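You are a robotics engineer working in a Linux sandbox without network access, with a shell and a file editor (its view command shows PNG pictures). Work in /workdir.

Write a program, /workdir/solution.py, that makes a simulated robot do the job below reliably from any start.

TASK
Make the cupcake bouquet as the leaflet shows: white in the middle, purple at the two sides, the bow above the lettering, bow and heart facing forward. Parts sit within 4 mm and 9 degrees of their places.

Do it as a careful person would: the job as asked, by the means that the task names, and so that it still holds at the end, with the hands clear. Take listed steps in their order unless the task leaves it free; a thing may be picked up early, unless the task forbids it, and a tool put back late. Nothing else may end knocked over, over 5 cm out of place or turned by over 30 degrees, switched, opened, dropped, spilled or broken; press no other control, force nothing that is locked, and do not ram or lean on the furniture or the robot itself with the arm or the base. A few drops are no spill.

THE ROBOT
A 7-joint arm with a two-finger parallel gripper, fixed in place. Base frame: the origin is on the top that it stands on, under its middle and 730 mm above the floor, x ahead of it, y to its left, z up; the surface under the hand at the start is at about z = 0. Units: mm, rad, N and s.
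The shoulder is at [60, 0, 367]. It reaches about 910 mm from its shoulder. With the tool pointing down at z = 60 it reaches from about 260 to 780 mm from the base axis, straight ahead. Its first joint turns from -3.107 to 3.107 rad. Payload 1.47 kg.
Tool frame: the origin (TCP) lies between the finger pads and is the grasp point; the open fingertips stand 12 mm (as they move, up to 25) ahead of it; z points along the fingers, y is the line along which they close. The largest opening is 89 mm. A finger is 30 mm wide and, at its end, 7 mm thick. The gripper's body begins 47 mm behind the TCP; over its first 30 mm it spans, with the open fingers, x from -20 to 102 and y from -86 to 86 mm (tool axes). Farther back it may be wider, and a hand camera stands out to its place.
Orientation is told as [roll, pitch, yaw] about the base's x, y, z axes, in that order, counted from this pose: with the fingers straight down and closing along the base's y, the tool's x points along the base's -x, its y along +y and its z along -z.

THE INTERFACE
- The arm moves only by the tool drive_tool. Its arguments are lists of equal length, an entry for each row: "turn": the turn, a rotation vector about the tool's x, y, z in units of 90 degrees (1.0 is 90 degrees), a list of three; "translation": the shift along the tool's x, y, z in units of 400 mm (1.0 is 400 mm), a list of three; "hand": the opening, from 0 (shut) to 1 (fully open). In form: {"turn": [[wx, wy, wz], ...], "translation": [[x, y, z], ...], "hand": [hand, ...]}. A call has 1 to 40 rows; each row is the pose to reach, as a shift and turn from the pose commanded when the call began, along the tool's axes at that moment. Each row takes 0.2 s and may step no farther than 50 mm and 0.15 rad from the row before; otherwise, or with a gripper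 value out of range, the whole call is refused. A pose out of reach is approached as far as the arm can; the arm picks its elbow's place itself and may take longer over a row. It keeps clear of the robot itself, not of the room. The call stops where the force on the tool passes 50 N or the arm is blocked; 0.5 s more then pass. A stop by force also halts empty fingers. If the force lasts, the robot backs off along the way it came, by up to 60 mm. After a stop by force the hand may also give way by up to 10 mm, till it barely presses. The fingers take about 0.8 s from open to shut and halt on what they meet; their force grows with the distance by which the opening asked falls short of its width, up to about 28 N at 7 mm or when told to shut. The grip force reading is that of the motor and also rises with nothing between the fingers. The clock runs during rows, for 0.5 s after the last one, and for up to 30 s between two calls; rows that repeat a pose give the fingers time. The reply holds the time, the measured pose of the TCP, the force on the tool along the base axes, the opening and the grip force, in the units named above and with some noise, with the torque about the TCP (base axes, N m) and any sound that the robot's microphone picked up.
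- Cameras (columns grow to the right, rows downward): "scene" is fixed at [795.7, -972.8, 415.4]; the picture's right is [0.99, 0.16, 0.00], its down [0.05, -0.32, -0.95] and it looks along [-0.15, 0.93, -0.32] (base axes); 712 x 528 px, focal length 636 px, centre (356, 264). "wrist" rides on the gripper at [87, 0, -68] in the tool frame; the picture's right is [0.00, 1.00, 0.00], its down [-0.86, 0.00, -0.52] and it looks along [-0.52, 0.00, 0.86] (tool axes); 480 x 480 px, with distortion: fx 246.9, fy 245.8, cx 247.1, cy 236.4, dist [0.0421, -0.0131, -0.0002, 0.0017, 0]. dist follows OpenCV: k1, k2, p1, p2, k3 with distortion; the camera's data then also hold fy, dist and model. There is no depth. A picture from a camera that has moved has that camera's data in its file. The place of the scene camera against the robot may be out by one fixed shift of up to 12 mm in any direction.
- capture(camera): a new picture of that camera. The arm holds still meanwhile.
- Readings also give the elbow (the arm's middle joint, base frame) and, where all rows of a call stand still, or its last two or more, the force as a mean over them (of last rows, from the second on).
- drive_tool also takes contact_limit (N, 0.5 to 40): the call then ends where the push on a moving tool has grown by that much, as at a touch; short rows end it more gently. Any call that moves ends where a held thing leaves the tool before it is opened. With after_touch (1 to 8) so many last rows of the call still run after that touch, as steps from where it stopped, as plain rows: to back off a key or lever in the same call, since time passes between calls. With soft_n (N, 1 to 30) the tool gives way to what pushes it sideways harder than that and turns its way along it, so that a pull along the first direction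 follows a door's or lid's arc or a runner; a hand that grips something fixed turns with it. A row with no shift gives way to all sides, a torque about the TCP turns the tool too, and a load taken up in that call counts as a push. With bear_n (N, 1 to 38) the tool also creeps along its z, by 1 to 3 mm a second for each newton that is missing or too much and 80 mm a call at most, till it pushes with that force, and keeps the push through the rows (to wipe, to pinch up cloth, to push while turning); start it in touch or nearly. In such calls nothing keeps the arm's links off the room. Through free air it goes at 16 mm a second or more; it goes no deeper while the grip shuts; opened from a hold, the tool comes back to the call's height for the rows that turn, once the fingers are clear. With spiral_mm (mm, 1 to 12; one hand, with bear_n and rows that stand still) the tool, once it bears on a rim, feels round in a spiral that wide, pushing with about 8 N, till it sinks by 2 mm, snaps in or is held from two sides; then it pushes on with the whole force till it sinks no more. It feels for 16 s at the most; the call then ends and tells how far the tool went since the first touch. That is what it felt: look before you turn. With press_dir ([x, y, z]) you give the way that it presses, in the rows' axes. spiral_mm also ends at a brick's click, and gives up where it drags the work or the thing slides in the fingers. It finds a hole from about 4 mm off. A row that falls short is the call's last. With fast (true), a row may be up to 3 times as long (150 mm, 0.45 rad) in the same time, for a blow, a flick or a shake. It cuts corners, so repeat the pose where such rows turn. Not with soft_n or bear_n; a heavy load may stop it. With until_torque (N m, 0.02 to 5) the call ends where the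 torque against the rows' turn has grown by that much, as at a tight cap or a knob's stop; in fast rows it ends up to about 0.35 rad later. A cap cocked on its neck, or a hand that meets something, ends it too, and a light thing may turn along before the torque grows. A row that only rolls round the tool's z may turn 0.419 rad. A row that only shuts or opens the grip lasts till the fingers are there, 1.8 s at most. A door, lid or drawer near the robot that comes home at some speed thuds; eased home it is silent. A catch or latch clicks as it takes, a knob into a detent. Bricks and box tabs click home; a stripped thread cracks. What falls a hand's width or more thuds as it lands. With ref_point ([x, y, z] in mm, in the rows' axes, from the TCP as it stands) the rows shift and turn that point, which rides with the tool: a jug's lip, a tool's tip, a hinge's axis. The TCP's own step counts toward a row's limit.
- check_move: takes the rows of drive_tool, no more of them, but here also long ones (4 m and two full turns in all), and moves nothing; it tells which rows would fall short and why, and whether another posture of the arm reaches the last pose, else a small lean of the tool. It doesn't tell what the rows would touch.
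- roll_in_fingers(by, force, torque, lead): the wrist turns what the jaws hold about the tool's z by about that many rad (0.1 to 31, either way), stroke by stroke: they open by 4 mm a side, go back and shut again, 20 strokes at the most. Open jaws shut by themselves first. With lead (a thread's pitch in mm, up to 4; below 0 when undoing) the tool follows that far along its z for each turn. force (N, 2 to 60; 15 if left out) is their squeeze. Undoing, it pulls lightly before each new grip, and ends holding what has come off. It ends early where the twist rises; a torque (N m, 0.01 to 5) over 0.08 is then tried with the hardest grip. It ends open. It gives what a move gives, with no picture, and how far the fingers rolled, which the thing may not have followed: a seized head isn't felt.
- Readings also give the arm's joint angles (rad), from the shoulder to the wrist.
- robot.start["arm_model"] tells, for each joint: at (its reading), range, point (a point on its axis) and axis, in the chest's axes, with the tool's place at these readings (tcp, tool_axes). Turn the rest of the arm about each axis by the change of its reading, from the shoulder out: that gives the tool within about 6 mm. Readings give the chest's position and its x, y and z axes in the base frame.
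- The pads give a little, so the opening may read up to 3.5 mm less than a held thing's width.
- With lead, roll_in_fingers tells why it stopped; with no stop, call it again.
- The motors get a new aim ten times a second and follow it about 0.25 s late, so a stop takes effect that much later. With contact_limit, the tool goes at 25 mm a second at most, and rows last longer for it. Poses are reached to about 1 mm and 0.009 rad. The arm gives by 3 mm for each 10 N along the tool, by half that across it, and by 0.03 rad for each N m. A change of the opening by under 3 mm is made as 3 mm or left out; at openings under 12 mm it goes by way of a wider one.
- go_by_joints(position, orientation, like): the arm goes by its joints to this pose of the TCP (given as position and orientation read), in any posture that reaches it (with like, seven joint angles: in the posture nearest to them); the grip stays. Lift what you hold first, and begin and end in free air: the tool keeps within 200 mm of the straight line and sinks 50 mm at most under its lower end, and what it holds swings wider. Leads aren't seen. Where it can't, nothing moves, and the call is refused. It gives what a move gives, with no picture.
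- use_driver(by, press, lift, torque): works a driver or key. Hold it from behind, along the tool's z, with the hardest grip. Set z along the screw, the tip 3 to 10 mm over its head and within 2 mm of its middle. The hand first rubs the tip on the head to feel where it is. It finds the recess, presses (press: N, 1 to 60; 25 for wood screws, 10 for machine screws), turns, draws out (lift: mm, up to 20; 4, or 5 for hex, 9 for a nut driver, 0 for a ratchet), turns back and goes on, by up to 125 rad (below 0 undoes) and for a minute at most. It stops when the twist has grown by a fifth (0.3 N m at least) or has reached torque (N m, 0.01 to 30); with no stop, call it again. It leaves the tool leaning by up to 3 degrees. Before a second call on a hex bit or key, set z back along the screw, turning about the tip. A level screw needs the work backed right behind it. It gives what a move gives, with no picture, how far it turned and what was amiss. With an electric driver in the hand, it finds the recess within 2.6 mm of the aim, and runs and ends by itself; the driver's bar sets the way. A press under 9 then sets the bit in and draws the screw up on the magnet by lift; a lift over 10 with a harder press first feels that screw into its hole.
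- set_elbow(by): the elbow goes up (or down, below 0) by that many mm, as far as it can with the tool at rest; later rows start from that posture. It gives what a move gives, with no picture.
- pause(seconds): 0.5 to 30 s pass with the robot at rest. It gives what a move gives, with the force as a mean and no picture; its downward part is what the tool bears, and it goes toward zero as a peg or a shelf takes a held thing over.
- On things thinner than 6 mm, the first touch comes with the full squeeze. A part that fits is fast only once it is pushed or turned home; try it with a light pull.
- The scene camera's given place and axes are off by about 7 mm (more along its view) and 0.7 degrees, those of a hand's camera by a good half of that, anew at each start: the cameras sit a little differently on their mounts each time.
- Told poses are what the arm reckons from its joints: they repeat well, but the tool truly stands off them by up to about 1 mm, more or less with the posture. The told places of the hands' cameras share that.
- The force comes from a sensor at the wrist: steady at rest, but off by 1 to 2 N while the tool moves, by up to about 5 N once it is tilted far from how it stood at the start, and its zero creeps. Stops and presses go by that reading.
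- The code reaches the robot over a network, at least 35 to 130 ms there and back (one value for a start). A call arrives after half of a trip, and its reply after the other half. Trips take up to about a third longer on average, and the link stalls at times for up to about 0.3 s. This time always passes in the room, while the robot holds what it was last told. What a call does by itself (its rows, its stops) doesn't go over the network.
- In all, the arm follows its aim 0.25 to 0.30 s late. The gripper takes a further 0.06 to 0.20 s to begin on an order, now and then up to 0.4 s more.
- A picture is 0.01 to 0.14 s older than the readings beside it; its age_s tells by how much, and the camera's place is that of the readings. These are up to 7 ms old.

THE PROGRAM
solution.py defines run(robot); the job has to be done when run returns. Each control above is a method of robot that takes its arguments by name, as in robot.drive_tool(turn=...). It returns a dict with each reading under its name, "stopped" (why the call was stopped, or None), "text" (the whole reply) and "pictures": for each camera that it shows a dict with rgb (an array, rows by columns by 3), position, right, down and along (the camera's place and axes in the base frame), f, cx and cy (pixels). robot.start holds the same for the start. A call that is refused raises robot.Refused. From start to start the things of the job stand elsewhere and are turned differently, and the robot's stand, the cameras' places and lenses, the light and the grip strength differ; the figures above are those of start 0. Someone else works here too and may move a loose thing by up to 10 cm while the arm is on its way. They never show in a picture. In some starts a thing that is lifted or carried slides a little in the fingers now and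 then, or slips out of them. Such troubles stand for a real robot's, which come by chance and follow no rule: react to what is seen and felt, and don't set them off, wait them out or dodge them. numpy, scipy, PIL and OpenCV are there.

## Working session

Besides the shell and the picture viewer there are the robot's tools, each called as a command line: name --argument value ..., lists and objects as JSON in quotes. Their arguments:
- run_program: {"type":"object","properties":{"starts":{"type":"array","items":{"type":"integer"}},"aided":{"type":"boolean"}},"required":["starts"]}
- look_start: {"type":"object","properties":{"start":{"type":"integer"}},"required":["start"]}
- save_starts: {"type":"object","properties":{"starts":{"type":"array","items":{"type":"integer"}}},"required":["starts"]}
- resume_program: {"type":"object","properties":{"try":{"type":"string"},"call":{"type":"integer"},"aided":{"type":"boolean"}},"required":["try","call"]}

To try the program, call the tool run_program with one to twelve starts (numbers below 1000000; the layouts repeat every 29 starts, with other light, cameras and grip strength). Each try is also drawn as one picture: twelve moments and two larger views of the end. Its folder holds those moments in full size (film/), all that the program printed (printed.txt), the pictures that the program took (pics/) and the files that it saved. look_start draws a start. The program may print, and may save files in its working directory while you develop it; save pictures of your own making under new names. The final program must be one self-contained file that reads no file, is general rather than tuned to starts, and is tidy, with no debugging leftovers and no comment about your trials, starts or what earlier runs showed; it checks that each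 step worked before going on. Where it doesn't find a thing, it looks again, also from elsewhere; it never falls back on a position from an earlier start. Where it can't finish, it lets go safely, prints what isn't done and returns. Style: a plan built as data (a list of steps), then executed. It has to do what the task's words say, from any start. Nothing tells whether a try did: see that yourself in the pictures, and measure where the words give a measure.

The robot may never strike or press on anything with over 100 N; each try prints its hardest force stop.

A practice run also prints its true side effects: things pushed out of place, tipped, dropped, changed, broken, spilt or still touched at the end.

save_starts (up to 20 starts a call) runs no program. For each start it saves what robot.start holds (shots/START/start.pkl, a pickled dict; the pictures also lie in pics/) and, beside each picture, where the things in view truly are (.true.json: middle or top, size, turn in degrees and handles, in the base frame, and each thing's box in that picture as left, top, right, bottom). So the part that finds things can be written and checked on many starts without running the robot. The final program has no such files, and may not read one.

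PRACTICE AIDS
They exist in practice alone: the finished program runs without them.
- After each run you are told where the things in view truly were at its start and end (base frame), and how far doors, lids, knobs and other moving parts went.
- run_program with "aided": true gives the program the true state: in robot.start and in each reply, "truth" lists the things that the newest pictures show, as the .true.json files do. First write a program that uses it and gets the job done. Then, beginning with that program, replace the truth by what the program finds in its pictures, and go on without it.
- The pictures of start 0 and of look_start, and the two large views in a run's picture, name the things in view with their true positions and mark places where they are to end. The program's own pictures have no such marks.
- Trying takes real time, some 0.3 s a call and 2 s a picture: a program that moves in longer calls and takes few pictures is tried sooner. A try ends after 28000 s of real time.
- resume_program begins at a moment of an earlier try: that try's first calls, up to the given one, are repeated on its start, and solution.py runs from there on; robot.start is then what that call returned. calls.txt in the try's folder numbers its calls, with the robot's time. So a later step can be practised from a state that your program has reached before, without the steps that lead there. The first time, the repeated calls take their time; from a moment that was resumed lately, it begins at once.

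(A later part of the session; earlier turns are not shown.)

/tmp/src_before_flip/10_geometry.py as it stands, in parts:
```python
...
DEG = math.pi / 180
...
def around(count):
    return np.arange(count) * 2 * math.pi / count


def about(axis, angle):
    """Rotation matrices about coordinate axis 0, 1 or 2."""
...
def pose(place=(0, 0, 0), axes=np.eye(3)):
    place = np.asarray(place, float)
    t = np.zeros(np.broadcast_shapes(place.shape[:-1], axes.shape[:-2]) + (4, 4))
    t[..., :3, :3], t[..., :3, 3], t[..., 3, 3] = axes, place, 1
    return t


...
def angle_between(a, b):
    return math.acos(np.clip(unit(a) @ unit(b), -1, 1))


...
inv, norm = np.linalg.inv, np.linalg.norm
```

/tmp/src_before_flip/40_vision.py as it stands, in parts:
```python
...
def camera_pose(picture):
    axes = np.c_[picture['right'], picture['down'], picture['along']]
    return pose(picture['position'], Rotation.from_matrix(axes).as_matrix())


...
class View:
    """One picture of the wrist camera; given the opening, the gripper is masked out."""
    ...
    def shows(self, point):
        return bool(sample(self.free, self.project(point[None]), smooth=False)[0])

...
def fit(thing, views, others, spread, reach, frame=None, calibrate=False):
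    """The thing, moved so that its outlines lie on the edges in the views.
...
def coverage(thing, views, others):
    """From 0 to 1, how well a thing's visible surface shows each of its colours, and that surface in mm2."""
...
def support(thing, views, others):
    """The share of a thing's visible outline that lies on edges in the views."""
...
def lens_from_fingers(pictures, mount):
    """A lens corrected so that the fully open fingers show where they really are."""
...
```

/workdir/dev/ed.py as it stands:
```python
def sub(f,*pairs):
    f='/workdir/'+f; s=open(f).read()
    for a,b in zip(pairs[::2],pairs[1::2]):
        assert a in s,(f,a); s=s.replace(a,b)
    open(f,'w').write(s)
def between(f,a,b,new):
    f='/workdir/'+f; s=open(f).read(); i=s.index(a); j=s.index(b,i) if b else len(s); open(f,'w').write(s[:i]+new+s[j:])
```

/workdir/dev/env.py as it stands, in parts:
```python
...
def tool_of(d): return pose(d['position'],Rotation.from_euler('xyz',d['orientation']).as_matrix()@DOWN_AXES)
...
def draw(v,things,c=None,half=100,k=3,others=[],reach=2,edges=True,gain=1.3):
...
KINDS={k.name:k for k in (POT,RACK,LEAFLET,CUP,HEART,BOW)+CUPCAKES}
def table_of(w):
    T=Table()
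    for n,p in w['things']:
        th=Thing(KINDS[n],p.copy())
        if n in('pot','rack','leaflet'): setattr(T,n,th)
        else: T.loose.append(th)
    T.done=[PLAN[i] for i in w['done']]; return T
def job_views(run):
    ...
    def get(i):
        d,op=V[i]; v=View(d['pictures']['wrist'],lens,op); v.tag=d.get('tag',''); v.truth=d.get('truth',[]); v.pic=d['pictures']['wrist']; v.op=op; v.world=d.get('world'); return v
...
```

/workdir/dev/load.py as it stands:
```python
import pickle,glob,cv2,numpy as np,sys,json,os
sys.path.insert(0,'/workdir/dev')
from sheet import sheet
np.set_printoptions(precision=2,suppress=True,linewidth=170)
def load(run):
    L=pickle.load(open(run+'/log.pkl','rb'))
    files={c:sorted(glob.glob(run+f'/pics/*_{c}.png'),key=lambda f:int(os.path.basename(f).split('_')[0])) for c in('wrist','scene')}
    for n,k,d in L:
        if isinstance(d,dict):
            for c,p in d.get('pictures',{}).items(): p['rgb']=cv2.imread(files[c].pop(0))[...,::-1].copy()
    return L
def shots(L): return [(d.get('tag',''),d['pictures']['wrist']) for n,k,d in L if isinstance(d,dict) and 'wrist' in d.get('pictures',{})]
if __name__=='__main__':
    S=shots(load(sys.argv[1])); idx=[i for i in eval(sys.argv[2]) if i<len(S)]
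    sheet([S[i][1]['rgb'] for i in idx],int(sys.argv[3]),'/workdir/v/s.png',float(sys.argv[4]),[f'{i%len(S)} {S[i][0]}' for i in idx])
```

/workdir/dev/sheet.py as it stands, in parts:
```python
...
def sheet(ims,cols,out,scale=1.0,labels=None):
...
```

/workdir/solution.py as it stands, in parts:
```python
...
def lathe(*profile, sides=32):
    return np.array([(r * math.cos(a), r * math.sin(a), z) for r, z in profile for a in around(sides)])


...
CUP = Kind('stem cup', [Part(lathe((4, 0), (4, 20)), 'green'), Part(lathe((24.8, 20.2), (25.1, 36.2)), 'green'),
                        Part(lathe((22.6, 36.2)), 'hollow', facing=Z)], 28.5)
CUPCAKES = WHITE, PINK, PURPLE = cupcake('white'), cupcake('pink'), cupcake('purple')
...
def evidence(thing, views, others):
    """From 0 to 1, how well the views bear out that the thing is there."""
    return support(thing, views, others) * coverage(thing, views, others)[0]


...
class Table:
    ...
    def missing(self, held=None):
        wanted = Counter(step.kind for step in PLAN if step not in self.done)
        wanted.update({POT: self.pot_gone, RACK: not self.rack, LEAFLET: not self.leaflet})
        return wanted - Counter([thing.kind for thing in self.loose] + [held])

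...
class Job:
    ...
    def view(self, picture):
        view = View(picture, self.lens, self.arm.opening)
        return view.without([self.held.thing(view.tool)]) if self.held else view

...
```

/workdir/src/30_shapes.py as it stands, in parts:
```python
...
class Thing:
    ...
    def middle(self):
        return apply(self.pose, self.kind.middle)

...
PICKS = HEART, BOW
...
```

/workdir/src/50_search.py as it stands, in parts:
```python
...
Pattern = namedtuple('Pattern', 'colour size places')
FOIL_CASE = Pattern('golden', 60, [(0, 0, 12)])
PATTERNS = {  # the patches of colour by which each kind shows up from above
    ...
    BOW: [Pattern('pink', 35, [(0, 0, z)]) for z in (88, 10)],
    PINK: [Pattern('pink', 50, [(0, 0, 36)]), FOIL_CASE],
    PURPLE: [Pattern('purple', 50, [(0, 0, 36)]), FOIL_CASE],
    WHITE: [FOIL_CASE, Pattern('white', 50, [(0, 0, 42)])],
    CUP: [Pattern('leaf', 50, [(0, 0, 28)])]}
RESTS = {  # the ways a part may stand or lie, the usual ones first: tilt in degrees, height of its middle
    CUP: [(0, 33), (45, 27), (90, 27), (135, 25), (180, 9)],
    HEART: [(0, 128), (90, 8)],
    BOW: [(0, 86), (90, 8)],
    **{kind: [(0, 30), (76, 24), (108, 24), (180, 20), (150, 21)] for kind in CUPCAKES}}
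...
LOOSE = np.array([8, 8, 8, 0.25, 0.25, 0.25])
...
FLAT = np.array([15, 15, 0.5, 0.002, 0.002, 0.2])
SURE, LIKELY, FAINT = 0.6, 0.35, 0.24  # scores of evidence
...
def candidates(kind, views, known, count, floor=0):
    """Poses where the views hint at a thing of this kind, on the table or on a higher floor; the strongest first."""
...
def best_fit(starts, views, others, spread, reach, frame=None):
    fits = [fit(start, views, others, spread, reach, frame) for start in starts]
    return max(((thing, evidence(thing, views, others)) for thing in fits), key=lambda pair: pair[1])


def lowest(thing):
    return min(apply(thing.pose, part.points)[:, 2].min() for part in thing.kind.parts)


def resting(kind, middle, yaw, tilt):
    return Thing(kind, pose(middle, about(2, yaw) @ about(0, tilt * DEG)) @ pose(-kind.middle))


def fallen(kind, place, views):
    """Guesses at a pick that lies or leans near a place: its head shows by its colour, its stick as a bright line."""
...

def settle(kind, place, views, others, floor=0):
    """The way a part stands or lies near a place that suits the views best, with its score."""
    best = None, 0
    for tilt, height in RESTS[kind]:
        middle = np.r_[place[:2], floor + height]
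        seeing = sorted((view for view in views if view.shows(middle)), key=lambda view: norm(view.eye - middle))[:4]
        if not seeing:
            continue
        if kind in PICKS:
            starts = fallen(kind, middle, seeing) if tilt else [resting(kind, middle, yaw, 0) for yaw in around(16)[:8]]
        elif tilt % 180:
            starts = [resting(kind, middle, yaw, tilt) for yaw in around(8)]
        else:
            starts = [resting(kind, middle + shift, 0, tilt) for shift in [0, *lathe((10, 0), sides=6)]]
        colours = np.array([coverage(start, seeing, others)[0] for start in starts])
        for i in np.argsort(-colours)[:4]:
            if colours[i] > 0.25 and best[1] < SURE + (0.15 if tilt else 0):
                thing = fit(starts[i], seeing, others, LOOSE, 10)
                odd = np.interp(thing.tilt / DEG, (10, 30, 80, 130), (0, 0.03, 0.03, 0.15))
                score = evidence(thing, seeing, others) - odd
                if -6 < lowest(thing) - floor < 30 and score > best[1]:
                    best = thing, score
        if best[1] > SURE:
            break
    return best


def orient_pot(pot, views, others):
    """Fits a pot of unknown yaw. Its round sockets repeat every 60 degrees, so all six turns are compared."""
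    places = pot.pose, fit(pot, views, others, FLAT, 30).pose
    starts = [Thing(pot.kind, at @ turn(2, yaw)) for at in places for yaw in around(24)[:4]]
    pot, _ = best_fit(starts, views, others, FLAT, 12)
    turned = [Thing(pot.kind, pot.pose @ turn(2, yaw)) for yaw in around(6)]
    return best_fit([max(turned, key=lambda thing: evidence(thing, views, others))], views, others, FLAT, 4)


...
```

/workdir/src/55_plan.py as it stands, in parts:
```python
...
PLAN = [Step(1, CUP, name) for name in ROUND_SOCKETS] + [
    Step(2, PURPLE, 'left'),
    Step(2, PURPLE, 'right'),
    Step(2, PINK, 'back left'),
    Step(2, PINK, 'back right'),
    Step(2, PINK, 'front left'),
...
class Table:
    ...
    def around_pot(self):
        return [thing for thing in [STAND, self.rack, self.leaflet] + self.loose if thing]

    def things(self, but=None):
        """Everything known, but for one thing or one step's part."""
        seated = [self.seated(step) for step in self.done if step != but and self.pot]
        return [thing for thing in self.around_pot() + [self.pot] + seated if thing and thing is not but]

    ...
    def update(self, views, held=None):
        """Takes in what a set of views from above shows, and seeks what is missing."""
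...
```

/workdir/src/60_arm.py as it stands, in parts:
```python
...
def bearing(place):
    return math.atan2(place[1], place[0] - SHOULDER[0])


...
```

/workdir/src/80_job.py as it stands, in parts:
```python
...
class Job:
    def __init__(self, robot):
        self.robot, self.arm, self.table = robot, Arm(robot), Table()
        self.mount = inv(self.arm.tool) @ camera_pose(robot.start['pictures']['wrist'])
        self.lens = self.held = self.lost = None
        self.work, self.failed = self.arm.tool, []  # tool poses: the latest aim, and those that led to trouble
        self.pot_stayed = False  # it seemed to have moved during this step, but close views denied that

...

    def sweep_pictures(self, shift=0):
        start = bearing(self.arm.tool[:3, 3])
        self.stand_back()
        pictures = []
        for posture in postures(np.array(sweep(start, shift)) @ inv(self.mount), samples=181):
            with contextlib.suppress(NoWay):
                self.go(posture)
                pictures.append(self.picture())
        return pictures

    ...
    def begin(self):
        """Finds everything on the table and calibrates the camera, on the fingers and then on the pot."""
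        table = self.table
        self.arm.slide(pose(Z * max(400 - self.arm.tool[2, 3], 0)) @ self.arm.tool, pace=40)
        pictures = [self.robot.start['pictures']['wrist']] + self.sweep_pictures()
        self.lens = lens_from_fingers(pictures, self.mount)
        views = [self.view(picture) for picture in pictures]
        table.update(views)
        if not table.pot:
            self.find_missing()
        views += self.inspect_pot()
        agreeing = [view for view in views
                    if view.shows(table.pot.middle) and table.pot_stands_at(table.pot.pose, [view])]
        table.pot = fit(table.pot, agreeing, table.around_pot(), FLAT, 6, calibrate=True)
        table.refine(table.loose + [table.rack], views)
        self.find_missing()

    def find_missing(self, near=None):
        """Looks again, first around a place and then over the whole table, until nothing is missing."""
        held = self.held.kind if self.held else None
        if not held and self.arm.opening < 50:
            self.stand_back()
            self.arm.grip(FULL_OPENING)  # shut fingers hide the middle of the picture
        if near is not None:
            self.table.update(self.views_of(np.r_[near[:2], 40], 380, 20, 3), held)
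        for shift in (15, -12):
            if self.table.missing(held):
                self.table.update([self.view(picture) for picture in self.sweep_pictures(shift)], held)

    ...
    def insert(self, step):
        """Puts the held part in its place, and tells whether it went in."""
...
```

```bash
cd /workdir && cat src/40_vision.py
```

```text
# ---------------------------------------------------------------- pictures

COLOURS = {  # hue and its spread in degrees, then the saturations from which it counts at all and in full
    'green': (138, 30, 0.12, 0.3), 'olive': (90, 22, 0.18, 0.3), 'leaf': (120, 45, 0.14, 0.26),
    'pink': (335, 20, 0.12, 0.3), 'red': (357, 13, 0.4, 0.58), 'purple': (272, 27, 0.12, 0.28),
    'wood': (35, 15, 0.28, 0.45), 'golden': (44, 24, 0.25, 0.62)}


def ramp(x, zero, one):
    return np.clip((x - zero) / (one - zero), 0, 1)


def likeness(rgb, colour):
    """How well white-balanced pixels match a named colour, from 0 to 1."""
    pixels = np.ascontiguousarray(rgb, np.float32).reshape(1, -1, 3)
    hue, saturation, value = cv2.cvtColor(pixels, cv2.COLOR_RGB2HSV)[0].T.reshape((3,) + rgb.shape[:-1])
    if colour == 'white':
        return ramp(saturation, 0.33, 0.21) * ramp(value, 55, 85)
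    if colour == 'black':
        return ramp(saturation, 0.4, 0.28) * ramp(value, 130, 60)
    centre, spread, low, high = COLOURS[colour]
    off = np.abs((hue - centre + 180) % 360 - 180)
    match = ramp(off, spread + 5, spread - 5) * ramp(saturation, low, high) * ramp(saturation * value, 5, 10)
    if colour == 'green':  # against the light, the leaves on a cup look almost black
        return np.maximum(match, 0.8 * ramp(value, 70, 55) * ramp(off, 90, 60) * ramp(saturation, 0.03, 0.08))
    return match


def camera_pose(picture):
    axes = np.c_[picture['right'], picture['down'], picture['along']]
    return pose(picture['position'], Rotation.from_matrix(axes).as_matrix())


class Lens:
    """What holds for all pictures of the wrist camera: its mount, its colour cast and its errors."""

    def __init__(self, picture, mount):
        self.mount = mount
        self.focal = np.array([picture['f'], picture['fy']])
        self.centre = np.array([picture['cx'], picture['cy']])
        self.distortion = picture['dist']
        self.error = np.r_[np.zeros(6), -0.003, -0.5, -0.5]  # shift, turn, focal length, centre
        self.doubt = np.diag([3, 3, 4, 0.007, 0.007, 0.007, 0.003, 0.7, 0.7])
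        pixels = cv2.blur(picture['rgb'].astype(np.float32), (5, 5))[:280].reshape(-1, 3) + 1
        tints = (pixels / pixels.mean(1, keepdims=True))[(pixels.max(1) < 250) & (pixels.min(1) > 0.7 * pixels.max(1))]
        shared = [(np.abs(tints[::20] - tint).max(1) < 0.02).sum() for tint in tints[::500]]
        self.cast = np.median(tints[np.abs(tints - tints[::500][np.argmax(shared)]).max(1) < 0.04], 0)  # the grey table

    def project(self, camera, points, error=None):
        """Pixels of points, far off the picture for those that are out of sight."""
        error = self.error if error is None else error
        axes = camera[:3, :3] @ cv2.Rodrigues(error[3:6])[0]
        local = (points - apply(camera, error[:3])) @ axes
        depth = np.maximum(local[..., 2], np.hypot(local[..., 0], local[..., 1]) / 8 + 1e-6)
        x, y = local[..., 0] / depth, local[..., 1] / depth
        k1, k2, p1, p2, k3 = self.distortion
        r = np.minimum(x * x + y * y, 2.2)
        gain = 1 + r * (k1 + r * (k2 + r * k3))
        bent = np.stack([x * gain + 2 * p1 * x * y + p2 * (r + 2 * x * x),
                         y * gain + 2 * p2 * x * y + p1 * (r + 2 * y * y)], -1)
        return bent * self.focal * (1 + error[6]) + self.centre + error[7:9]


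def gripper_shapes(opening):
    """Convex pieces, in tool axes, of what the wrist camera sees of the gripper."""
    half, tip = opening / 2, fingertip(opening)
    end = block((-15, 15), (half, half + 8), [tip])
    root = block((-15, 15), (half, half + 12), [tip - 40])
    joint = block((-16, 16), (half, half + 24), (tip - 38, tip - 62))
    knuckle = block((-16, 16), (half + 20, half + 46), (tip - 72, tip - 95))
    side = [np.r_[end, root], np.r_[joint, knuckle], np.r_[joint, block((-16, 16), (8, 30), [-50])]]
    return side + [points * (1, -1, 1) for points in side] + [block((-24, 26), (-75, 75), (-46, -68))]


def sample(image, pixels, smooth=True):
    grid = pixels.astype(np.float32).reshape(len(pixels), -1, 2)
    found = cv2.remap(image, grid, None, cv2.INTER_LINEAR if smooth else cv2.INTER_NEAREST)
    return found.reshape(pixels.shape[:-1] + image.shape[2:])


class View:
    """One picture of the wrist camera; given the opening, the gripper is masked out."""

    def __init__(self, picture, lens, opening=None):
        self.lens, self.camera = lens, camera_pose(picture)
        self.eye = self.camera[:3, 3]
        self.tool = self.camera @ inv(lens.mount)
        self.rgb = cv2.GaussianBlur(picture['rgb'].astype(np.float32), (0, 0), 0.6) / lens.cast
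        free = np.ones(self.rgb.shape[:2], np.uint8)
        for points in gripper_shapes(opening) if opening is not None else ():
            self.paint(free, apply(self.tool, points), 0)
        self.free = cv2.erode(free, np.ones((3, 3)), borderValue=0)

    def project(self, points, error=None):
        return self.lens.project(self.camera, points, error)

    def paint(self, canvas, points, value):
        """Paints as much of a convex piece as lies before the camera."""
        depth = (points - self.eye) @ self.camera[:3, 2] - 5
        front, back = depth > 0, depth <= 0
        share = depth[front, None] / (depth[front, None] - depth[back])
        cuts = points[front, None] + (points[back] - points[front, None]) * share[..., None]
        if front.any():
            pixels = self.project(np.r_[points[front], cuts.reshape(-1, 3)])
            cv2.fillConvexPoly(canvas, cv2.convexHull(np.round(pixels * 16).astype(np.int32)), value, shift=4)

    def shows(self, point):
        return bool(sample(self.free, self.project(point[None]), smooth=False)[0])

    def without(self, things):
        """The same view with these things masked out."""
        view = copy.copy(self)
        view.free = self.free.copy()
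        for thing in things:
            for part in thing.kind.parts:
                self.paint(view.free, apply(thing.pose, part.points), 0)
        view.free = cv2.erode(view.free, np.ones((5, 5)))
        return view

    def layers(self, thing, others):
        """Which part each pixel shows: 0 if unknown, 1 for the background, 2 + i for part i of the thing."""
        sight = thing.middle - self.eye
        stack = []
        for other in [thing] + others:
            line = other.middle - self.eye
            if angle_between(sight, line) > 1.3 * (thing.kind.radius / norm(sight) + other.kind.radius / norm(line)):
                continue
            rank, top = 0, Z if other.tilt < 50 * DEG else -other.axis * np.sign(other.axis @ line)
            for i, part in enumerate(other.kind.parts):
                centre = apply(other.pose, part.centre)
                if part.facing is None:
                    rank = other.middle[2] + (centre - other.middle) @ top - 0.3 * norm(centre - self.eye) + part.layer
                elif unit(self.eye - centre) @ other.pose[:3, :3] @ part.facing < 0.1 + 2.5 / part.radius:
                    continue
                stack.append((rank, 2 + i if other is thing else 0, apply(other.pose, part.points)))
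        canvas, begun = np.ones_like(self.free), False
        for _, label, points in sorted(stack, key=lambda entry: entry[0]):
            begun = begun or label > 0
            if begun:
                self.paint(canvas, points, label)
        return canvas * self.free


# ---------------------------------------------------------------- fitting shapes to pictures

Edges = namedtuple('Edges', 'view points normals pixels found')


def outline(view, thing, part):
    """Points along a part's outline, in the thing's frame, with their outward directions in the picture."""
    pixels = view.project(apply(thing.pose, part.points))
    ring = cv2.convexHull(pixels.astype(np.float32), returnPoints=False)[:, 0]
    after = np.roll(ring, -1)
    sides = pixels[after] - pixels[ring]
    ends = np.r_[0, np.cumsum(norm(sides, axis=1) + 1e-9)]
    count = int(np.clip(ends[-1] / 3, 14, 70))
    side, share = np.divmod(np.interp((np.arange(count) + 0.5) / count * ends[-1], ends, np.arange(len(ends))), 1)
    side, share = side.astype(int), share[:, None]
    points = part.points[ring[side]] * (1 - share) + part.points[after[side]] * share
    return points, unit(sides[side, ::-1] * (1, -1))


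def edge_strength(profiles, colour):
    """How much each place on colour profiles, running outward in half pixels, looks like a part's edge."""
    slope = profiles[:, 5:-3] - profiles[:, 3:-5]
    if colour == 'hollow':
        return np.maximum(slope[..., 1], 0) * likeness(profiles[:, 6:-2], 'green') * 2
    match, contrast = likeness(profiles, colour), norm(slope, axis=2)
    if colour in COLOURS:
        tint = np.cos(COLOURS[colour][0] * DEG - around(3))
        contrast = np.maximum(0.3 * contrast - slope @ tint, 0.2 * contrast)
    return contrast * np.maximum(match[:, :-8] - match[:, 8:] * (0.85 if colour == 'white' else 1), 0)


def find_edges(view, thing, others, reach):
    """Seeks the visible outline of a thing up to `reach` mm from where its pose puts it."""
    canvas = view.layers(thing, others)
    colours = np.array(['unknown', 'background'] + [str(part.colour) for part in thing.kind.parts])
    span = max(2.0, reach * view.lens.focal[0] / norm(thing.middle - view.eye))
    steps = np.arange(-round(2 * span) - 4, round(2 * span) + 5) / 2
    rows = [(np.zeros((0, 3)), np.zeros((0, 2)), np.zeros((0, 2)), np.zeros(0, bool))]
    for i, part in enumerate(thing.kind.parts):
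        if not part.traced:
            continue
        points, normals = outline(view, thing, part)
        pixels = view.project(apply(thing.pose, points))
        inside, outside = (sample(canvas, pixels + normals * s, smooth=False) for s in (-1.0, 2.5))
        own = (inside == 2 + i) | ((inside == 3 + i) & (colours[inside] == 'hollow'))
        seen = own & (outside > 0) & (colours[outside] != part.colour) & (colours[outside] != 'hollow')
        if part.colour == 'hollow':
            seen &= outside > 1  # a rim thinner than this is not resolved
        if not seen.any():
            continue
        points, normals, pixels = points[seen], normals[seen], pixels[seen]
        strength = edge_strength(sample(view.rgb, pixels[:, None] + normals[:, None] * steps[:, None]), part.colour)
        before, peak, after = strength[:, :-2], strength[:, 1:-1], strength[:, 2:]
        worth = np.sqrt(peak) * (peak >= before) * (peak >= after) * (peak > 1.5) / (1 + (steps[5:-5] / span) ** 2)
        best = np.arange(len(points)), worth.argmax(1)
        offset = steps[5:-5][best[1]] + (after - before)[best] / np.maximum(4 * (2 * peak - before - after)[best], 1e-3)
        found = worth[best] > 0
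        rows.append((points, normals, pixels + normals * (offset * found)[:, None], found))
    return Edges(view, *(np.concatenate(column) for column in zip(*rows)))


def misses(edges, at, error=None):
    """How many pixels the edges that were found lie off the outline of a thing at the given pose."""
    return np.concatenate([((e.view.project(apply(at, e.points), error) - e.pixels) * e.normals).sum(1)[e.found]
                           for e in edges] + [np.zeros(0)])


def fit(thing, views, others, spread, reach, frame=None, calibrate=False):
    """The thing, moved so that its outlines lie on the edges in the views.

    `spread` tells how far it may be off, as a shift and a turn in its own axes or those of `frame`.
    With `calibrate`, the errors of the lens are estimated along with it.
    """
    if not views:
        return thing
    lens = views[0].lens
    pivot = pose(thing.kind.middle, np.eye(3) if frame is None else (inv(thing.pose) @ frame)[:3, :3])
    state, error = np.zeros(15 if calibrate else 6), lens.error
    certainty = np.eye(len(state))

    def placed(x):
        return thing.pose @ pivot @ twist(x[:6] * spread) @ inv(pivot)

    def residuals(x):
        return misses(edges, placed(x), error + lens.doubt @ x[6:] if calibrate else None)

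    for _ in range(14):
        edges = [find_edges(view, Thing(thing.kind, placed(state)), others, reach) for view in views]
        miss = residuals(state)
        if len(miss) < 8:
            break
        slopes = np.stack([(residuals(state + 0.01 * step) - miss) * 100 for step in np.eye(len(state))], 1)
        change, left = np.zeros(len(state)), miss
        for _ in range(5):
            noise = max(0.4, 0.15 * reach, 1.5 * np.median(np.abs(left)))
            weighted = slopes.T / (4 * (noise ** 2 + left ** 2))
            certainty = weighted @ slopes + np.eye(len(state))
            change = -np.linalg.solve(certainty, weighted @ miss + state)
            left = miss + slopes @ change
        state = state + change
        if calibrate:
            lens.error = error + lens.doubt @ state[6:]
        moved = np.abs(left - miss).mean()
        if moved < 0.05 and reach < 2:
            break
        reach *= 0.85 if moved > 1 else 0.5
    if calibrate:
        lens.doubt = lens.doubt @ np.linalg.cholesky(inv(certainty)[6:, 6:])
    return Thing(thing.kind, placed(state))


def coverage(thing, views, others):
    """From 0 to 1, how well a thing's visible surface shows each of its colours, and that surface in mm2."""
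    matched, area = Counter(), Counter()
    for view in views:
        pixel = (norm(thing.middle - view.eye) / view.lens.focal[0]) ** 2
        canvas = view.layers(thing, others)
        inner = np.flatnonzero(cv2.erode(canvas, np.ones((3, 3))) > 1)
        labels, pixels = canvas.ravel()[inner], view.rgb.reshape(-1, 3)[inner]
        for label in np.unique(labels):
            colour = thing.kind.parts[label - 2].colour
            if colour:
                colour = colour.replace('hollow', 'green')
                match = likeness(pixels[labels == label], colour)
                matched[colour] += match.sum() * pixel
                area[colour] += len(match) * pixel
    if not area:
        return 0, 0
    if thing.kind.name in (PINK.name, PURPLE.name):
        matched['golden'] = max(matched['golden'], area['golden'] / 4)  # foil may mirror the grey table instead
    shares = [(matched[colour] + 1) / (area[colour] + 5) for colour in area]
    return np.exp(np.average(np.log(shares), weights=np.sqrt(list(area.values())))), sum(area.values())


def support(thing, views, others):
    """The share of a thing's visible outline that lies on edges in the views."""
    hits = sought = 0
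    for view in views:
        edges = find_edges(view, thing, others, 2)
        tolerance = 0.8 * max(1, view.lens.focal[0] / norm(thing.middle - view.eye))
        hits += np.exp(-0.5 * (misses([edges], thing.pose) / tolerance) ** 2).sum()
        sought += len(edges.found)
    return hits / (sought + 3)


def evidence(thing, views, others):
    """From 0 to 1, how well the views bear out that the thing is there."""
    return support(thing, views, others) * coverage(thing, views, others)[0]


def lens_from_fingers(pictures, mount):
    """A lens corrected so that the fully open fingers show where they really are."""
    trials = []
    for picture in pictures:
        lens = Lens(pictures[0], mount)
        view = View(picture, lens)
        fingers = fit(Thing(FINGERS, view.tool), [view], [], (0.2, 0.2, 0.3, 0.003, 0.003, 0.003), 12, calibrate=True)
        trials.append((support(fingers, [view], []), lens))
    return max(trials, key=lambda trial: trial[0])[1]
```

```bash
cd /workdir && cat > dev/w1.py <<'E'
from env import *
run='runs/057_start114'
F=sorted(glob.glob(run+'/pics/*_wrist.png'),key=lambda f:int(os.path.basename(f).split('_')[0]))
def pic(f):
    p=json.load(open(f[:-3]+'json')); p['rgb']=cv2.imread(f)[...,::-1].copy(); return p
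d=pickle.load(open('runs/056_start95/log.pkl','rb'))[0][2]; mount=inv(tool_of(d))@camera_pose(d['pictures']['wrist'])
lens=lens_from_fingers([pic(f) for f in F[:13]],mount)
N={int(os.path.basename(f).split('_')[0]):f for f in F}
C=np.array([604,-292,25.])
if __name__=='__main__':
    ims=[];lab=[]
    for n in [n for n in N if 400<=n<=450]:
        v=View(pic(N[n]),lens,89); v.pic=pic(N[n])
        if v.shows(C) or norm(v.eye-C)<250: ims.append(draw(v,[],C,half=40 if norm(v.eye-C)>250 else 200,k=2.5 if norm(v.eye-C)>250 else 0.5,gain=1)); lab.append(f'{n} {norm(v.eye-C):.0f}')
    sheet(ims,6,'v/s.png',1,lab)
E
python3 dev/w1.py
```

```text
(no output)
```

View /workdir/v/s.png

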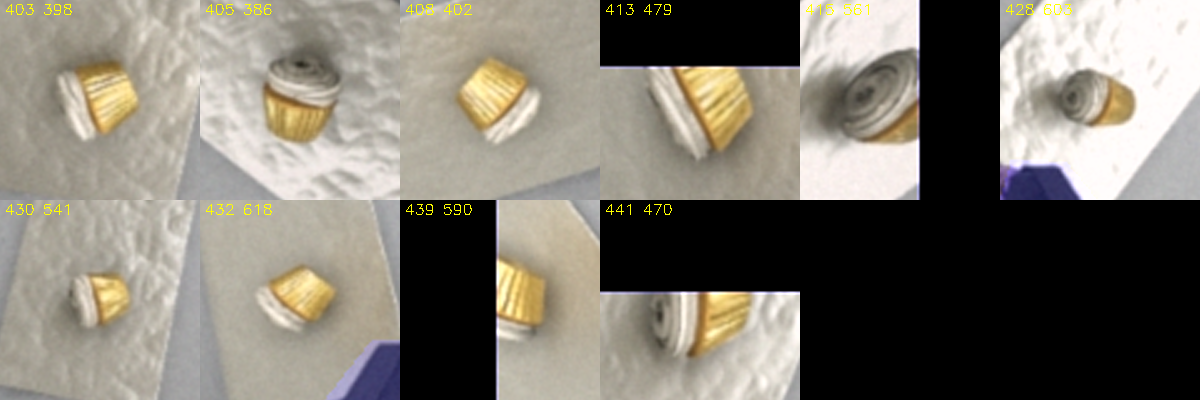

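```bash
cd /workdir && cat > dev/w2.py <<'E'
from w1 import *
V=lambda ns,op=89:[View(pic(N[n]),lens,op) for n in ns]
T=Table(); v0=V(list(N)[:16]); T.update(v0[:13]); T.pot=fit(T.pot,[v for v in v0 if v.shows(T.pot.middle)],T.around_pot(),FLAT,6,calibrate=True)
print(lens.cast,[(t.kind.name,t.middle.round()) for t in (T.pot,T.rack,T.leaflet) if t])
T.loose=[t for t in T.loose if t.kind in PICKS]; T.done=PLAN[:13]
pickle.dump((lens.error,[(t.kind.name,t.pose) for t in [T.pot,T.rack,T.leaflet]+T.loose]),open('/tmp/w2.pkl','wb'))
for vs in (V([403,405,408]),V([n for n in N if 411<=n<=434])):
    K=T.things()
    for at in candidates(WHITE,vs,K,6):
        if norm(at[:2,3]-C[:2])<60:
            t,s=settle(WHITE,at[:3,3],vs,K); print(at[:2,3],round(s,2),t and (t.middle.round(1),round(t.tilt/DEG),round(support(t,vs,K),2),coverage(t,vs,K)[0].round(2)))
        else: print(at[:2,3],end=' ')
    print()
E
python3 dev/w2.py
```

```text
[0.98 1.01 1.01] [('pot', array([ 453., -125.,   80.])), ('rack', array([329., 238.,   8.])), ('leaflet', array([1009.,  -80.,  130.]))]
[ 600. -300.] 0.44 (array([ 605.9, -286.1,   23.8]), 78, np.float64(0.69), np.float64(0.69))
[ 415. -600.] [ 205. -545.] [ 210. -380.] [ 410. -800.] [ 130. -310.] [615. 155.] [605. 115.] [240. -25.] [ 895. -500.] [320.  50.] [210. -75.] 
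[ 600. -305.] 0.11 (array([ 604.2, -298.9,   34.3]), 1, np.float64(0.27), np.float64(0.34))
[-385.  855.] [-260.  230.] [-415.  220.] [ 80. 725.] [265. 650.] [-95. 240.] [-110.  590.] [-370.  325.] [   0. -160.] [  40. -160.] [ -60. -145.] 
```

```bash
cd /workdir && cat > dev/w3.py <<'E'
from w1 import *
V=lambda ns,op=89:[View(pic(N[n]),lens,op) for n in ns]
lens.error,th=pickle.load(open('/tmp/w2.pkl','rb')); T=table_of(dict(things=th,done=range(13))); K=T.things()
rest=[n for n in N if n>=411]; sets=[[403,405,408]]+[rest[i:i+12] for i in range(0,48,12)]
best=settle(WHITE,np.array([600,-300,0.]),V(sets[0]),K)[0]
ims=[]
for ns in sets:
    vs=V(ns); see=sorted((v for v in vs if v.shows(best.middle)),key=lambda v:norm(v.eye-C))[:4]
    t,s=best_fit([best],see,K,LOOSE,4); out=f'at truth {s:.2f} {t.middle.round()} low {lowest(t):.1f} sup {support(t,see,K):.2f} cov {coverage(t,see,K)[0]:.2f} |'
    t0=time.process_time()
    for d in ((0,0),(5,0),(-5,0),(0,5),(0,-5),(0,-10)):
        t,s=settle(WHITE,np.array([600+d[0],-300+d[1],0.]),vs,K); out+=f' {s:.2f}/{norm(t.middle-best.middle):.0f}'
    print(out,f'{(time.process_time()-t0)/6:.1f}s')
for n in (403,405,408,413,430,432):
    v=V([n])[0]; v.pic=pic(N[n]); ims.append(draw(v,[best],half=32,k=3.2,gain=1))
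sheet(ims,6,'v/s.png',1,['']*6)
E
python3 dev/w3.py
```

```text
at truth 0.48 [ 606. -286.   24.] low -0.1 sup 0.69 cov 0.70 | 0.44/0 0.43/0 0.12/12 0.44/0 0.11/23 0.12/24 1.5s
at truth 0.52 [ 606. -287.   23.] low -1.3 sup 0.68 cov 0.77 | 0.11/13 0.17/15 0.10/13 0.51/3 0.11/17 0.11/13 2.1s
at truth 0.51 [ 607. -287.   24.] low -0.4 sup 0.70 cov 0.74 | 0.23/7 0.19/9 0.13/18 0.28/6 0.14/20 0.11/24 1.9s
at truth 0.53 [ 607. -287.   23.] low -1.0 sup 0.70 cov 0.76 | 0.12/11 0.28/6 0.15/10 0.29/6 0.10/18 0.11/21 2.1s
at truth 0.54 [ 606. -286.   24.] low -0.3 sup 0.73 cov 0.74 | 0.28/6 0.49/1 0.15/18 0.49/1 0.16/25 0.12/23 1.9s
```

View /workdir/v/s.png

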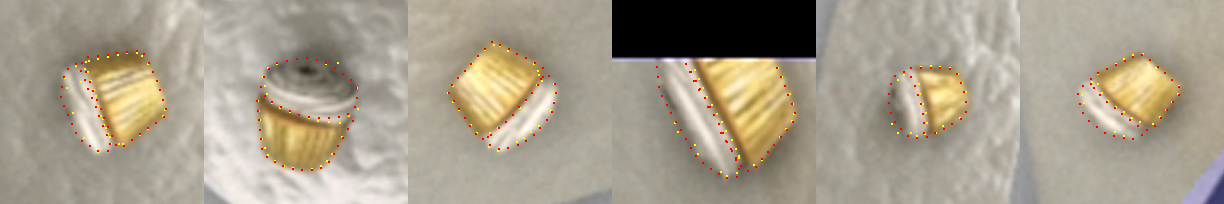

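```bash
cd /workdir && python3 - <<'E'
import sys; sys.path.insert(0,'dev')
from ed import *
sub('src/50_search.py','''def resting(kind, middle, yaw, tilt):
    return Thing(kind, pose(middle, about(2, yaw) @ about(0, tilt * DEG)) @ pose(-kind.middle))
''','''def resting(kind, middle, yaw, tilt, along=0):
    return Thing(kind, pose(middle, about(2, yaw) @ about(0, tilt * DEG)) @ pose(along * Z - kind.middle))
''','''        elif tilt % 180:
            starts = [resting(kind, middle, yaw, tilt) for yaw in around(8)]
''','''        elif tilt % 180:  # the patch of colour that led here may be either end of the part
            starts = [resting(kind, middle, yaw, tilt, along) for yaw in around(12) for along in (0, 14, -9)]
''')
E
python3 dev/w3.py; cat dev/r1.py | head -30
```

```text
at truth 0.47 [ 606. -286.   24.] low -0.3 sup 0.68 cov 0.69 | 0.45/0 0.44/0 0.45/0 0.45/0 0.45/1 0.12/35 2.2s
at truth 0.52 [ 606. -287.   24.] low -0.1 sup 0.68 cov 0.77 | 0.51/3 0.51/3 0.49/3 0.51/3 0.49/3 0.12/31 3.1s
at truth 0.52 [ 607. -287.   23.] low -0.5 sup 0.71 cov 0.73 | 0.46/0 0.47/1 0.45/0 0.46/0 0.45/0 0.22/7 3.0s
at truth 0.52 [ 607. -287.   23.] low -1.0 sup 0.68 cov 0.76 | 0.49/3 0.49/3 0.50/3 0.50/2 0.50/3 0.13/31 3.0s
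at truth 0.53 [ 606. -286.   24.] low -0.1 sup 0.72 cov 0.74 | 0.49/0 0.49/1 0.48/1 0.48/1 0.48/0 0.21/6 2.8s
from env import *
from multiprocessing import Pool
# regression of sight() on upright cups: error against truth and score; false 'gone' of neighbours
def one(run):
    G=job_views(run); out=[]; gone=[]; prev=None
    for i,t in G.all.items():
        if t.endswith('take/approach'):
            prev=i; v=G(i); T=table_of(v.world); aim=apply(v.tool,Z*75)
            for o in T.loose+[T.rack]:
                if o and norm(o.middle-aim)<130+o.kind.radius and v.shows(o.middle):
                    c,a=coverage(o,[v],T.things(but=o))
                    if a>200 and c<.55: gone.append((run[5:],i,o.kind.name,round(c,2),round(a),min([round(norm((np.array(t['centre'])-o.middle)[:2])) for t in v.truth if o.kind.name.split()[0] in t['name']]+[999])))
        if t.endswith('close_on'):
            V=[G(prev),G(i)]; T=table_of(V[0].world); th=min(T.loose,key=lambda t:norm(t.middle-V[1].tool[:3,3]))
            if th.kind is not CUP or th.tilt>12*DEG: continue
            tr=sorted([np.array(t['centre']) for t in V[1].truth if 'stem' in t['name']],key=lambda c:norm(c-th.middle))
            if not tr or norm((tr[0]-th.middle)[:2])>12: continue
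            o=T.things(but=th); a,sa=refit(th,V[:1],o); b,sb=refit(a,V,o)
            out.append((run[5:],i,round(sa,2),round(sb,2),round(coverage(b,V[1:],o)[0],2),round(norm((tr[0]-a.middle)[:2]),1),round(norm((tr[0]-b.middle)[:2]),1)))
    return out,gone
if __name__=='__main__':
    Q=Pool(2).map(one,sorted(glob.glob('runs/044*')+glob.glob('runs/03[567]*'))); R=sum([q[0] for q in Q],[]); A=np.array([r[2:] for r in R]); print(len(R))
    print(np.percentile(A,[0,2,10,50,90,98,100],axis=0).T.round(2))
    for r in R:
        if min(r[2:4])<.42 or r[4]<.55 or r[6]>2: print(*r)
    for g in sum([q[1] for q in Q],[]): print('gone?',*g)
```

```bash
cd /workdir && python3 - <<'E'
import sys; sys.path.insert(0,'dev')
from ed import *
between('src/50_search.py','def settle(','def orient_pot','''def settle(kind, place, views, others, floor=0):
    """The way a part stands or lies near a place that suits the views best, with its score."""
    def shifted(thing, by):
        return [Thing(kind, pose(shift) @ thing.pose) for shift in [0 * Z, *lathe((by, 0), sides=6)]]

    def best_coloured(things, count, least):
        colours = np.array([coverage(thing, seeing, others)[0] for thing in things])
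        return [things[i] for i in np.argsort(-colours)[:count] if colours[i] > least]

    best = None, 0
    for tilt, height in RESTS[kind]:
        middle = np.r_[place[:2], floor + height]
        seeing = sorted((view for view in views if view.shows(middle)), key=lambda view: norm(view.eye - middle))[:4]
        if not seeing:
            continue
        if kind in PICKS:
            starts = fallen(kind, middle, seeing) if tilt else [resting(kind, middle, yaw, 0) for yaw in around(16)[:8]]
        elif tilt % 180:  # the patch of colour that led here may be either end of the part
            turned = [resting(kind, middle, yaw, tilt, along) for yaw in around(12) for along in (0, 14, -9)]
            starts = [start for rough in best_coloured(turned, 4, 0.2) for start in best_coloured(shifted(rough, 7), 1, 0)]
        else:
            starts = shifted(resting(kind, middle, 0, tilt), 10)
        for start in best_coloured(starts, 4, 0.25):
            if best[1] < SURE + (0.15 if tilt else 0):
                thing = fit(start, seeing, others, LOOSE, 10)
                odd = np.interp(thing.tilt / DEG, (10, 30, 80, 130), (0, 0.03, 0.03, 0.15))
                score = evidence(thing, seeing, others) - odd
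                if -6 < lowest(thing) - floor < 30 and score > best[1]:
                    best = thing, score
        if best[1] > SURE:
            break
    return best


''')
E
python3 dev/w3.py
cp solution.py /tmp/final_057.py
cat > dev/w4.py <<'E'
from env import *
from multiprocessing import Pool
import re
new=settle
src=open('/tmp/final_057.py').read(); exec(src[src.index('def settle('):src.index('def orient_pot')].replace('def settle','def old'))
def one(run):
    L=pickle.load(open(run+'/log.pkl','rb')); out=[]
    idx=[i for i,(n,k,d) in enumerate(L) if n=='capture' and isinstance(d,dict) and d['tag'].endswith('find_missing/views_of')]
    if not idx: return out
    G=job_views(run)
    for j in range(0,len(idx)-2,3):
        vs=[G(i) for i in idx[j:j+3]]; w=vs[-1].world; T=table_of(w); T.pot_gone=False; K=T.things()
        for kind in T.missing(KINDS[w['held'][0]] if w['held'] else None):
            if kind is not CUP and kind not in CUPCAKES: continue
            at=next(candidates(kind,vs,K,1),None)
            if at is None: continue
            row=f'{run[5:]} {idx[j]} {kind.name[:6]}'; lying=False
            for f in (old,new):
                R=[f(kind,at[:3,3]+d,vs,K) for d in (0*Z,*lathe((8,0),sides=3))]; t=max(R,key=lambda r:r[1])[0]
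                row+=' | '+' '.join(f'{s:.2f}' for _,s in R)+(f' t{t.tilt/DEG:.0f}' if t else ''); lying|=bool(t) and t.tilt>12*DEG
                if t and not lying and min(s for _,s in R)>.45: break
            if lying: out.append(row)
    return out
if __name__=='__main__':
    for o in Pool(2).imap(one,sorted(glob.glob('runs/04[4-7]*')+glob.glob('runs/05[3-6]*'))): 
        for r in o: print(r,flush=True)
E
timeout 560 python3 dev/w4.py
```

```text
at truth 0.48 [ 606. -286.   24.] low -0.3 sup 0.69 cov 0.69 | 0.45/0 0.44/0 0.45/0 0.44/0 0.45/1 0.43/1 2.4s
at truth 0.53 [ 606. -287.   24.] low 0.4 sup 0.69 cov 0.77 | 0.50/1 0.51/3 0.51/3 0.50/3 0.50/3 0.16/13 3.0s
at truth 0.51 [ 607. -287.   24.] low -0.4 sup 0.70 cov 0.73 | 0.46/0 0.47/1 0.46/0 0.46/0 0.47/0 0.12/29 2.5s
at truth 0.52 [ 607. -287.   23.] low -1.1 sup 0.68 cov 0.76 | 0.49/1 0.49/3 0.49/3 0.49/1 0.49/1 0.12/31 2.6s
at truth 0.53 [ 606. -286.   24.] low -0.2 sup 0.72 cov 0.74 | 0.49/1 0.49/0 0.48/1 0.48/1 0.48/0 0.11/39 2.5s
044_start40 135 stem c | 0.72 0.72 0.72 0.45 t45 | 0.72 0.72 0.72 0.72 t45
044_start43 37 stem c | 0.80 0.80 0.79 0.55 t48 | 0.80 0.66 0.81 0.80 t47
044_start43 233 purple | 0.56 0.06 0.56 0.56 t74 | 0.56 0.56 0.56 0.56 t74
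044_start43 268 purple | 0.00 0.01 0.00 0.00 t76 | 0.00 0.00 0.00 0.00
044_start45 94 stem c | 0.85 0.63 0.85 0.85 t45 | 0.85 0.85 0.85 0.86 t45
044_start49 155 white  | 0.07 0.04 0.03 0.07 t9 | 0.11 0.12 0.14 0.17 t75
044_start49 217 stem c | 0.66 0.74 0.76 0.73 t171 | 0.66 0.75 0.74 0.75 t170multiprocessing.pool.RemoteTraceback: 
"""
Traceback (most recent call last):
  File "/workdir/dev/w4.py", line 7, in one
    L=pickle.load(open(run+'/log.pkl','rb')); out=[]
                  ~~~~^^^^^^^^^^^^^^^^^^^^^
FileNotFoundError: [Errno 2] No such file or directory: 'runs/046_start43/log.pkl'
"""

The above exception was the direct cause of the following exception:

Traceback (most recent call last):
  File "/workdir/dev/w4.py", line 25, in <module>
    for o in Pool(2).imap(one,sorted(glob.glob('runs/04[4-7]*')+glob.glob('runs/05[3-6]*'))):
             ~~~~~~~~~~~~^^^^^^^^^^^^^^^^^^^^^^^^^^^^^^^^^^^^^^^^^^^^^^^^^^^^^^^^^^^^^^^^^^^
FileNotFoundError: [Errno 2] No such file or directory: 'runs/046_start43/log.pkl'
```

```bash
cd /workdir && python3 - <<'E'
import sys; sys.path.insert(0,'dev')
from ed import *
sub('src/50_search.py','''            turned = [resting(kind, middle, yaw, tilt, along) for yaw in around(12) for along in (0, 14, -9)]
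            starts = [start for rough in best_coloured(turned, 4, 0.2) for start in best_coloured(shifted(rough, 7), 1, 0)]
''','''            turned = [[resting(kind, middle, yaw, tilt, along) for along in (0, 14, -9)] for yaw in around(12)]
            starts = [start for guesses in turned for rough in best_coloured(guesses, 1, 0.2)
                      for start in best_coloured(shifted(rough, 7), 1, 0)]
''','best_coloured(starts, 4, 0.25)','best_coloured(starts, 6 if tilt else 4, 0.25)')
E
python3 dev/w3.py; sed -i "s/runs\/04\[4-7\]\*/runs\/04[457]*/" dev/w4.py; timeout 450 python3 dev/w4.py 2>&1 | tail -40
```

```text
at truth 0.48 [ 606. -286.   24.] low -0.3 sup 0.69 cov 0.69 | 0.45/0 0.44/0 0.45/0 0.44/0 0.45/1 0.45/1 3.0s
at truth 0.53 [ 606. -287.   24.] low 0.4 sup 0.69 cov 0.77 | 0.50/1 0.51/3 0.51/3 0.50/3 0.50/3 0.48/2 4.3s
at truth 0.51 [ 607. -287.   24.] low -0.4 sup 0.70 cov 0.73 | 0.46/0 0.47/1 0.46/0 0.46/0 0.47/0 0.48/1 3.7s
at truth 0.52 [ 607. -287.   23.] low -1.1 sup 0.68 cov 0.76 | 0.49/1 0.49/3 0.49/3 0.49/1 0.49/1 0.46/2 4.2s
at truth 0.53 [ 606. -286.   24.] low -0.2 sup 0.72 cov 0.74 | 0.49/1 0.49/0 0.48/1 0.48/1 0.49/1 0.50/0 3.8s
044_start40 135 stem c | 0.72 0.72 0.72 0.45 t45 | 0.72 0.72 0.72 0.72 t46
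044_start43 37 stem c | 0.80 0.80 0.79 0.55 t48 | 0.80 0.80 0.81 0.80 t47
044_start43 233 purple | 0.56 0.06 0.56 0.56 t74 | 0.56 0.56 0.56 0.56 t74
044_start43 268 purple | 0.00 0.01 0.00 0.00 t76 | 0.00 0.00 0.00 0.00
044_start45 94 stem c | 0.85 0.63 0.85 0.85 t45 | 0.85 0.61 0.86 0.86 t45
044_start49 155 white  | 0.07 0.04 0.03 0.07 t9 | 0.11 0.12 0.14 0.17 t75
044_start49 217 stem c | 0.66 0.74 0.76 0.73 t171 | 0.66 0.75 0.75 0.75 t170
047_start77 65 stem c | 0.80 0.81 0.81 0.80 t47 | 0.80 0.81 0.80 0.81 t47
047_start78 293 pink c | 0.29 0.00 0.00 0.32 t166 | 0.29 0.18 0.18 0.32 t166
053_start85 185 stem c | 0.77 0.49 0.76 0.53 t41 | 0.76 0.76 0.75 0.76 t41
053_start86 418 white  | 0.07 0.06 0.05 0.09 t78 | 0.68 0.19 0.67 0.68 t74
053_start90 68 stem c | 0.80 0.46 0.81 0.82 t48 | 0.80 0.45 0.81 0.81 t49
055_start151 43 stem c | 0.73 0.72 0.73 0.73 t44 | 0.73 0.72 0.73 0.73 t44
055_start156 67 stem c | 0.85 0.85 0.85 0.85 t45 | 0.85 0.85 0.85 0.85 t45
055_start171 115 stem c | 0.83 0.83 0.65 0.83 t43 | 0.83 0.82 0.65 0.83 t43
056_start101 43 stem c | 0.87 0.87 0.88 0.88 t44 | 0.87 0.87 0.87 0.87 t44
056_start106 133 stem c | 0.84 0.85 0.85 0.85 t46 | 0.84 0.85 0.85 0.61 t45
056_start97 90 stem c | 0.82 0.81 0.82 0.82 t48 | 0.81 0.82 0.81 0.82 t48
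056_start98 96 stem c | 0.86 0.64 0.84 0.85 t46 | 0.86 0.84 0.85 0.85 t46
```

```bash
cd /workdir && cat > dev/w5.py <<'E'
from env import *
ims=[];lab=[]
for run,i0,kind in (('runs/044_start49',155,WHITE),('runs/047_start78',293,PINK),('runs/053_start86',418,WHITE)):
    G=job_views(run); idx=[i for i in G.all if i>=i0][:3]; vs=[G(i) for i in idx]; T=table_of(vs[-1].world); K=T.things()
    cs=list(candidates(kind,vs,K,2)); R=[settle(kind,c[:3,3],vs,K) for c in cs]
    print(run,[(c[:2,3].tolist(),round(float(s),2)) for c,(t,s) in zip(cs,R)],[(t['centre'],t.get('tilt')) for t in vs[-1].truth if kind.name[:4] in t['name'] and 'cake' in t['name'] and t['centre'][2]<60])
    t=max(R,key=lambda r:r[1])[0]; print(t.middle,t.tilt/DEG,support(t,vs,K),coverage(t,vs,K))
    for v in vs: ims.append(draw(v,[t],half=36,k=2.2,gain=1,edges=False)); lab.append('')
sheet(ims,9,'v/s.png',1,lab)
E
python3 dev/w5.py
```

```text
runs/044_start49 [([515.0, -355.0], 0.11), ([670.0, -110.0], 0.0)] [([125.0, -267.0, 28.0], 0)]
[ 531.55 -356.11   24.24] 74.66845926451386 0.20099619947895853 (np.float64(0.692332465136684), np.float64(7153.426096739268))
runs/047_start78 [([430.0, -230.0], 0.29), ([415.0, -250.0], 0.33), ([540.0, 130.0], 0.0)] [([194.0, -257.0, 28.0], 0), ([-50.0, -343.0, 27.0], 11), ([55.0, -277.0, 28.0], 0), ([417.0, -251.0, 25.0], 158)]
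[ 415.14 -250.07   17.88] 165.97235039396256 0.5791491818974487 (np.float64(0.8246019448501235), np.float64(5477.044779067379))
runs/053_start86 [([260.0, 310.0], 0.68), ([205.0, 855.0], 0.0), ([400.0, 320.0], 0.0), ([190.0, 770.0], 0.01)] []
[237.09 320.26  21.21] 72.49481946655096 0.7838940107322673 (np.float64(0.8994987631737917), np.float64(6831.580321756308))
```

View /workdir/v/s.png

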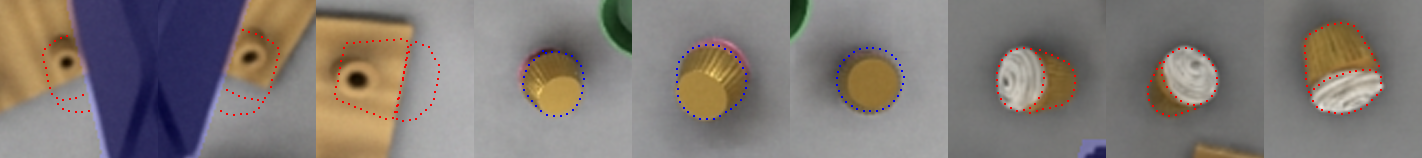

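```bash
cd /workdir && python3 - <<'E'
import sys; sys.path.insert(0,'dev')
from ed import *
sub('src/50_search.py',"FOIL_CASE = Pattern('golden', 60, [(0, 0, 12)])","FOIL_CASE, FALLEN_CASE = (Pattern('golden', 60, [(0, 0, z)]) for z in (12, 26))",
"[(0, 0, 36)]), FOIL_CASE],","[(0, 0, 36)]), FOIL_CASE, FALLEN_CASE],","[(0, 0, 42)])],","[(0, 0, 42)]), FALLEN_CASE],")
sub('src/80_job.py','''    def sweep_pictures(self, shift=0):
        start = bearing(self.arm.tool[:3, 3])
''','''    def sweep_pictures(self):
        start, shift = bearing(self.arm.tool[:3, 3]), next(self.sweep_shifts)
''','''        for shift in (15, -12):
''','''        for _ in range(2):
''','self.sweep_pictures(shift)','self.sweep_pictures()',
'''        self.lens = self.held = self.lost = None
''','''        self.lens = self.held = self.lost = None
        self.sweep_shifts = itertools.cycle((0, 15, -12, 8, -6))  # in degrees: each sweep looks from elsewhere
''')
E
cat > dev/w6.py <<'E'
from env import *
from multiprocessing import Pool
# first search of logged runs against what the run ended up knowing
def one(run):
    G=job_views(run); idx=[i for i,t in G.all.items() if i==0 or t=='begin/sweep_pictures']
    d=G.L[0][2]; mount=inv(tool_of(d))@camera_pose(d['pictures']['wrist']); pics=[G(i).pic for i in idx]; lens=lens_from_fingers(pics,mount)
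    T=Table(); t0=time.process_time(); T.update([View(p,lens,89) for p in pics]); dt=time.process_time()-t0
    W=table_of(G(min(i for i,t in G.all.items() if t.startswith('execute'))).world)
    bad=[(t.kind.name,t.middle.round().tolist(),round(t.tilt/DEG)) for t in T.loose if not any(o.kind is t.kind and norm(o.middle-t.middle)<15 and angle_between(o.axis,t.axis)<30*DEG for o in W.loose)]
    return f'{run[9:]} {dt:.0f}s {[k.name for k in T.missing()] or ""} {bad or ""}'
if __name__=='__main__':
    print(*Pool(2).map(one,sorted(sum([glob.glob('runs/'+a+'*') for a in sys.argv[1:]],[]))),sep='; ')
E
timeout 570 python3 dev/w6.py 055 056; grep -h "update" runs/056*/dev.txt | grep "^c2[0-9] " | sed 's/.*(//' | tr '\n' ' '
```

```text
53.4s) 48.9s) 27.0s) 46.9s) 7.2s) 60.8s) 21.9s) 33.0s) 24.7s) 46.1s) 37.4s) 35.2s) 
```

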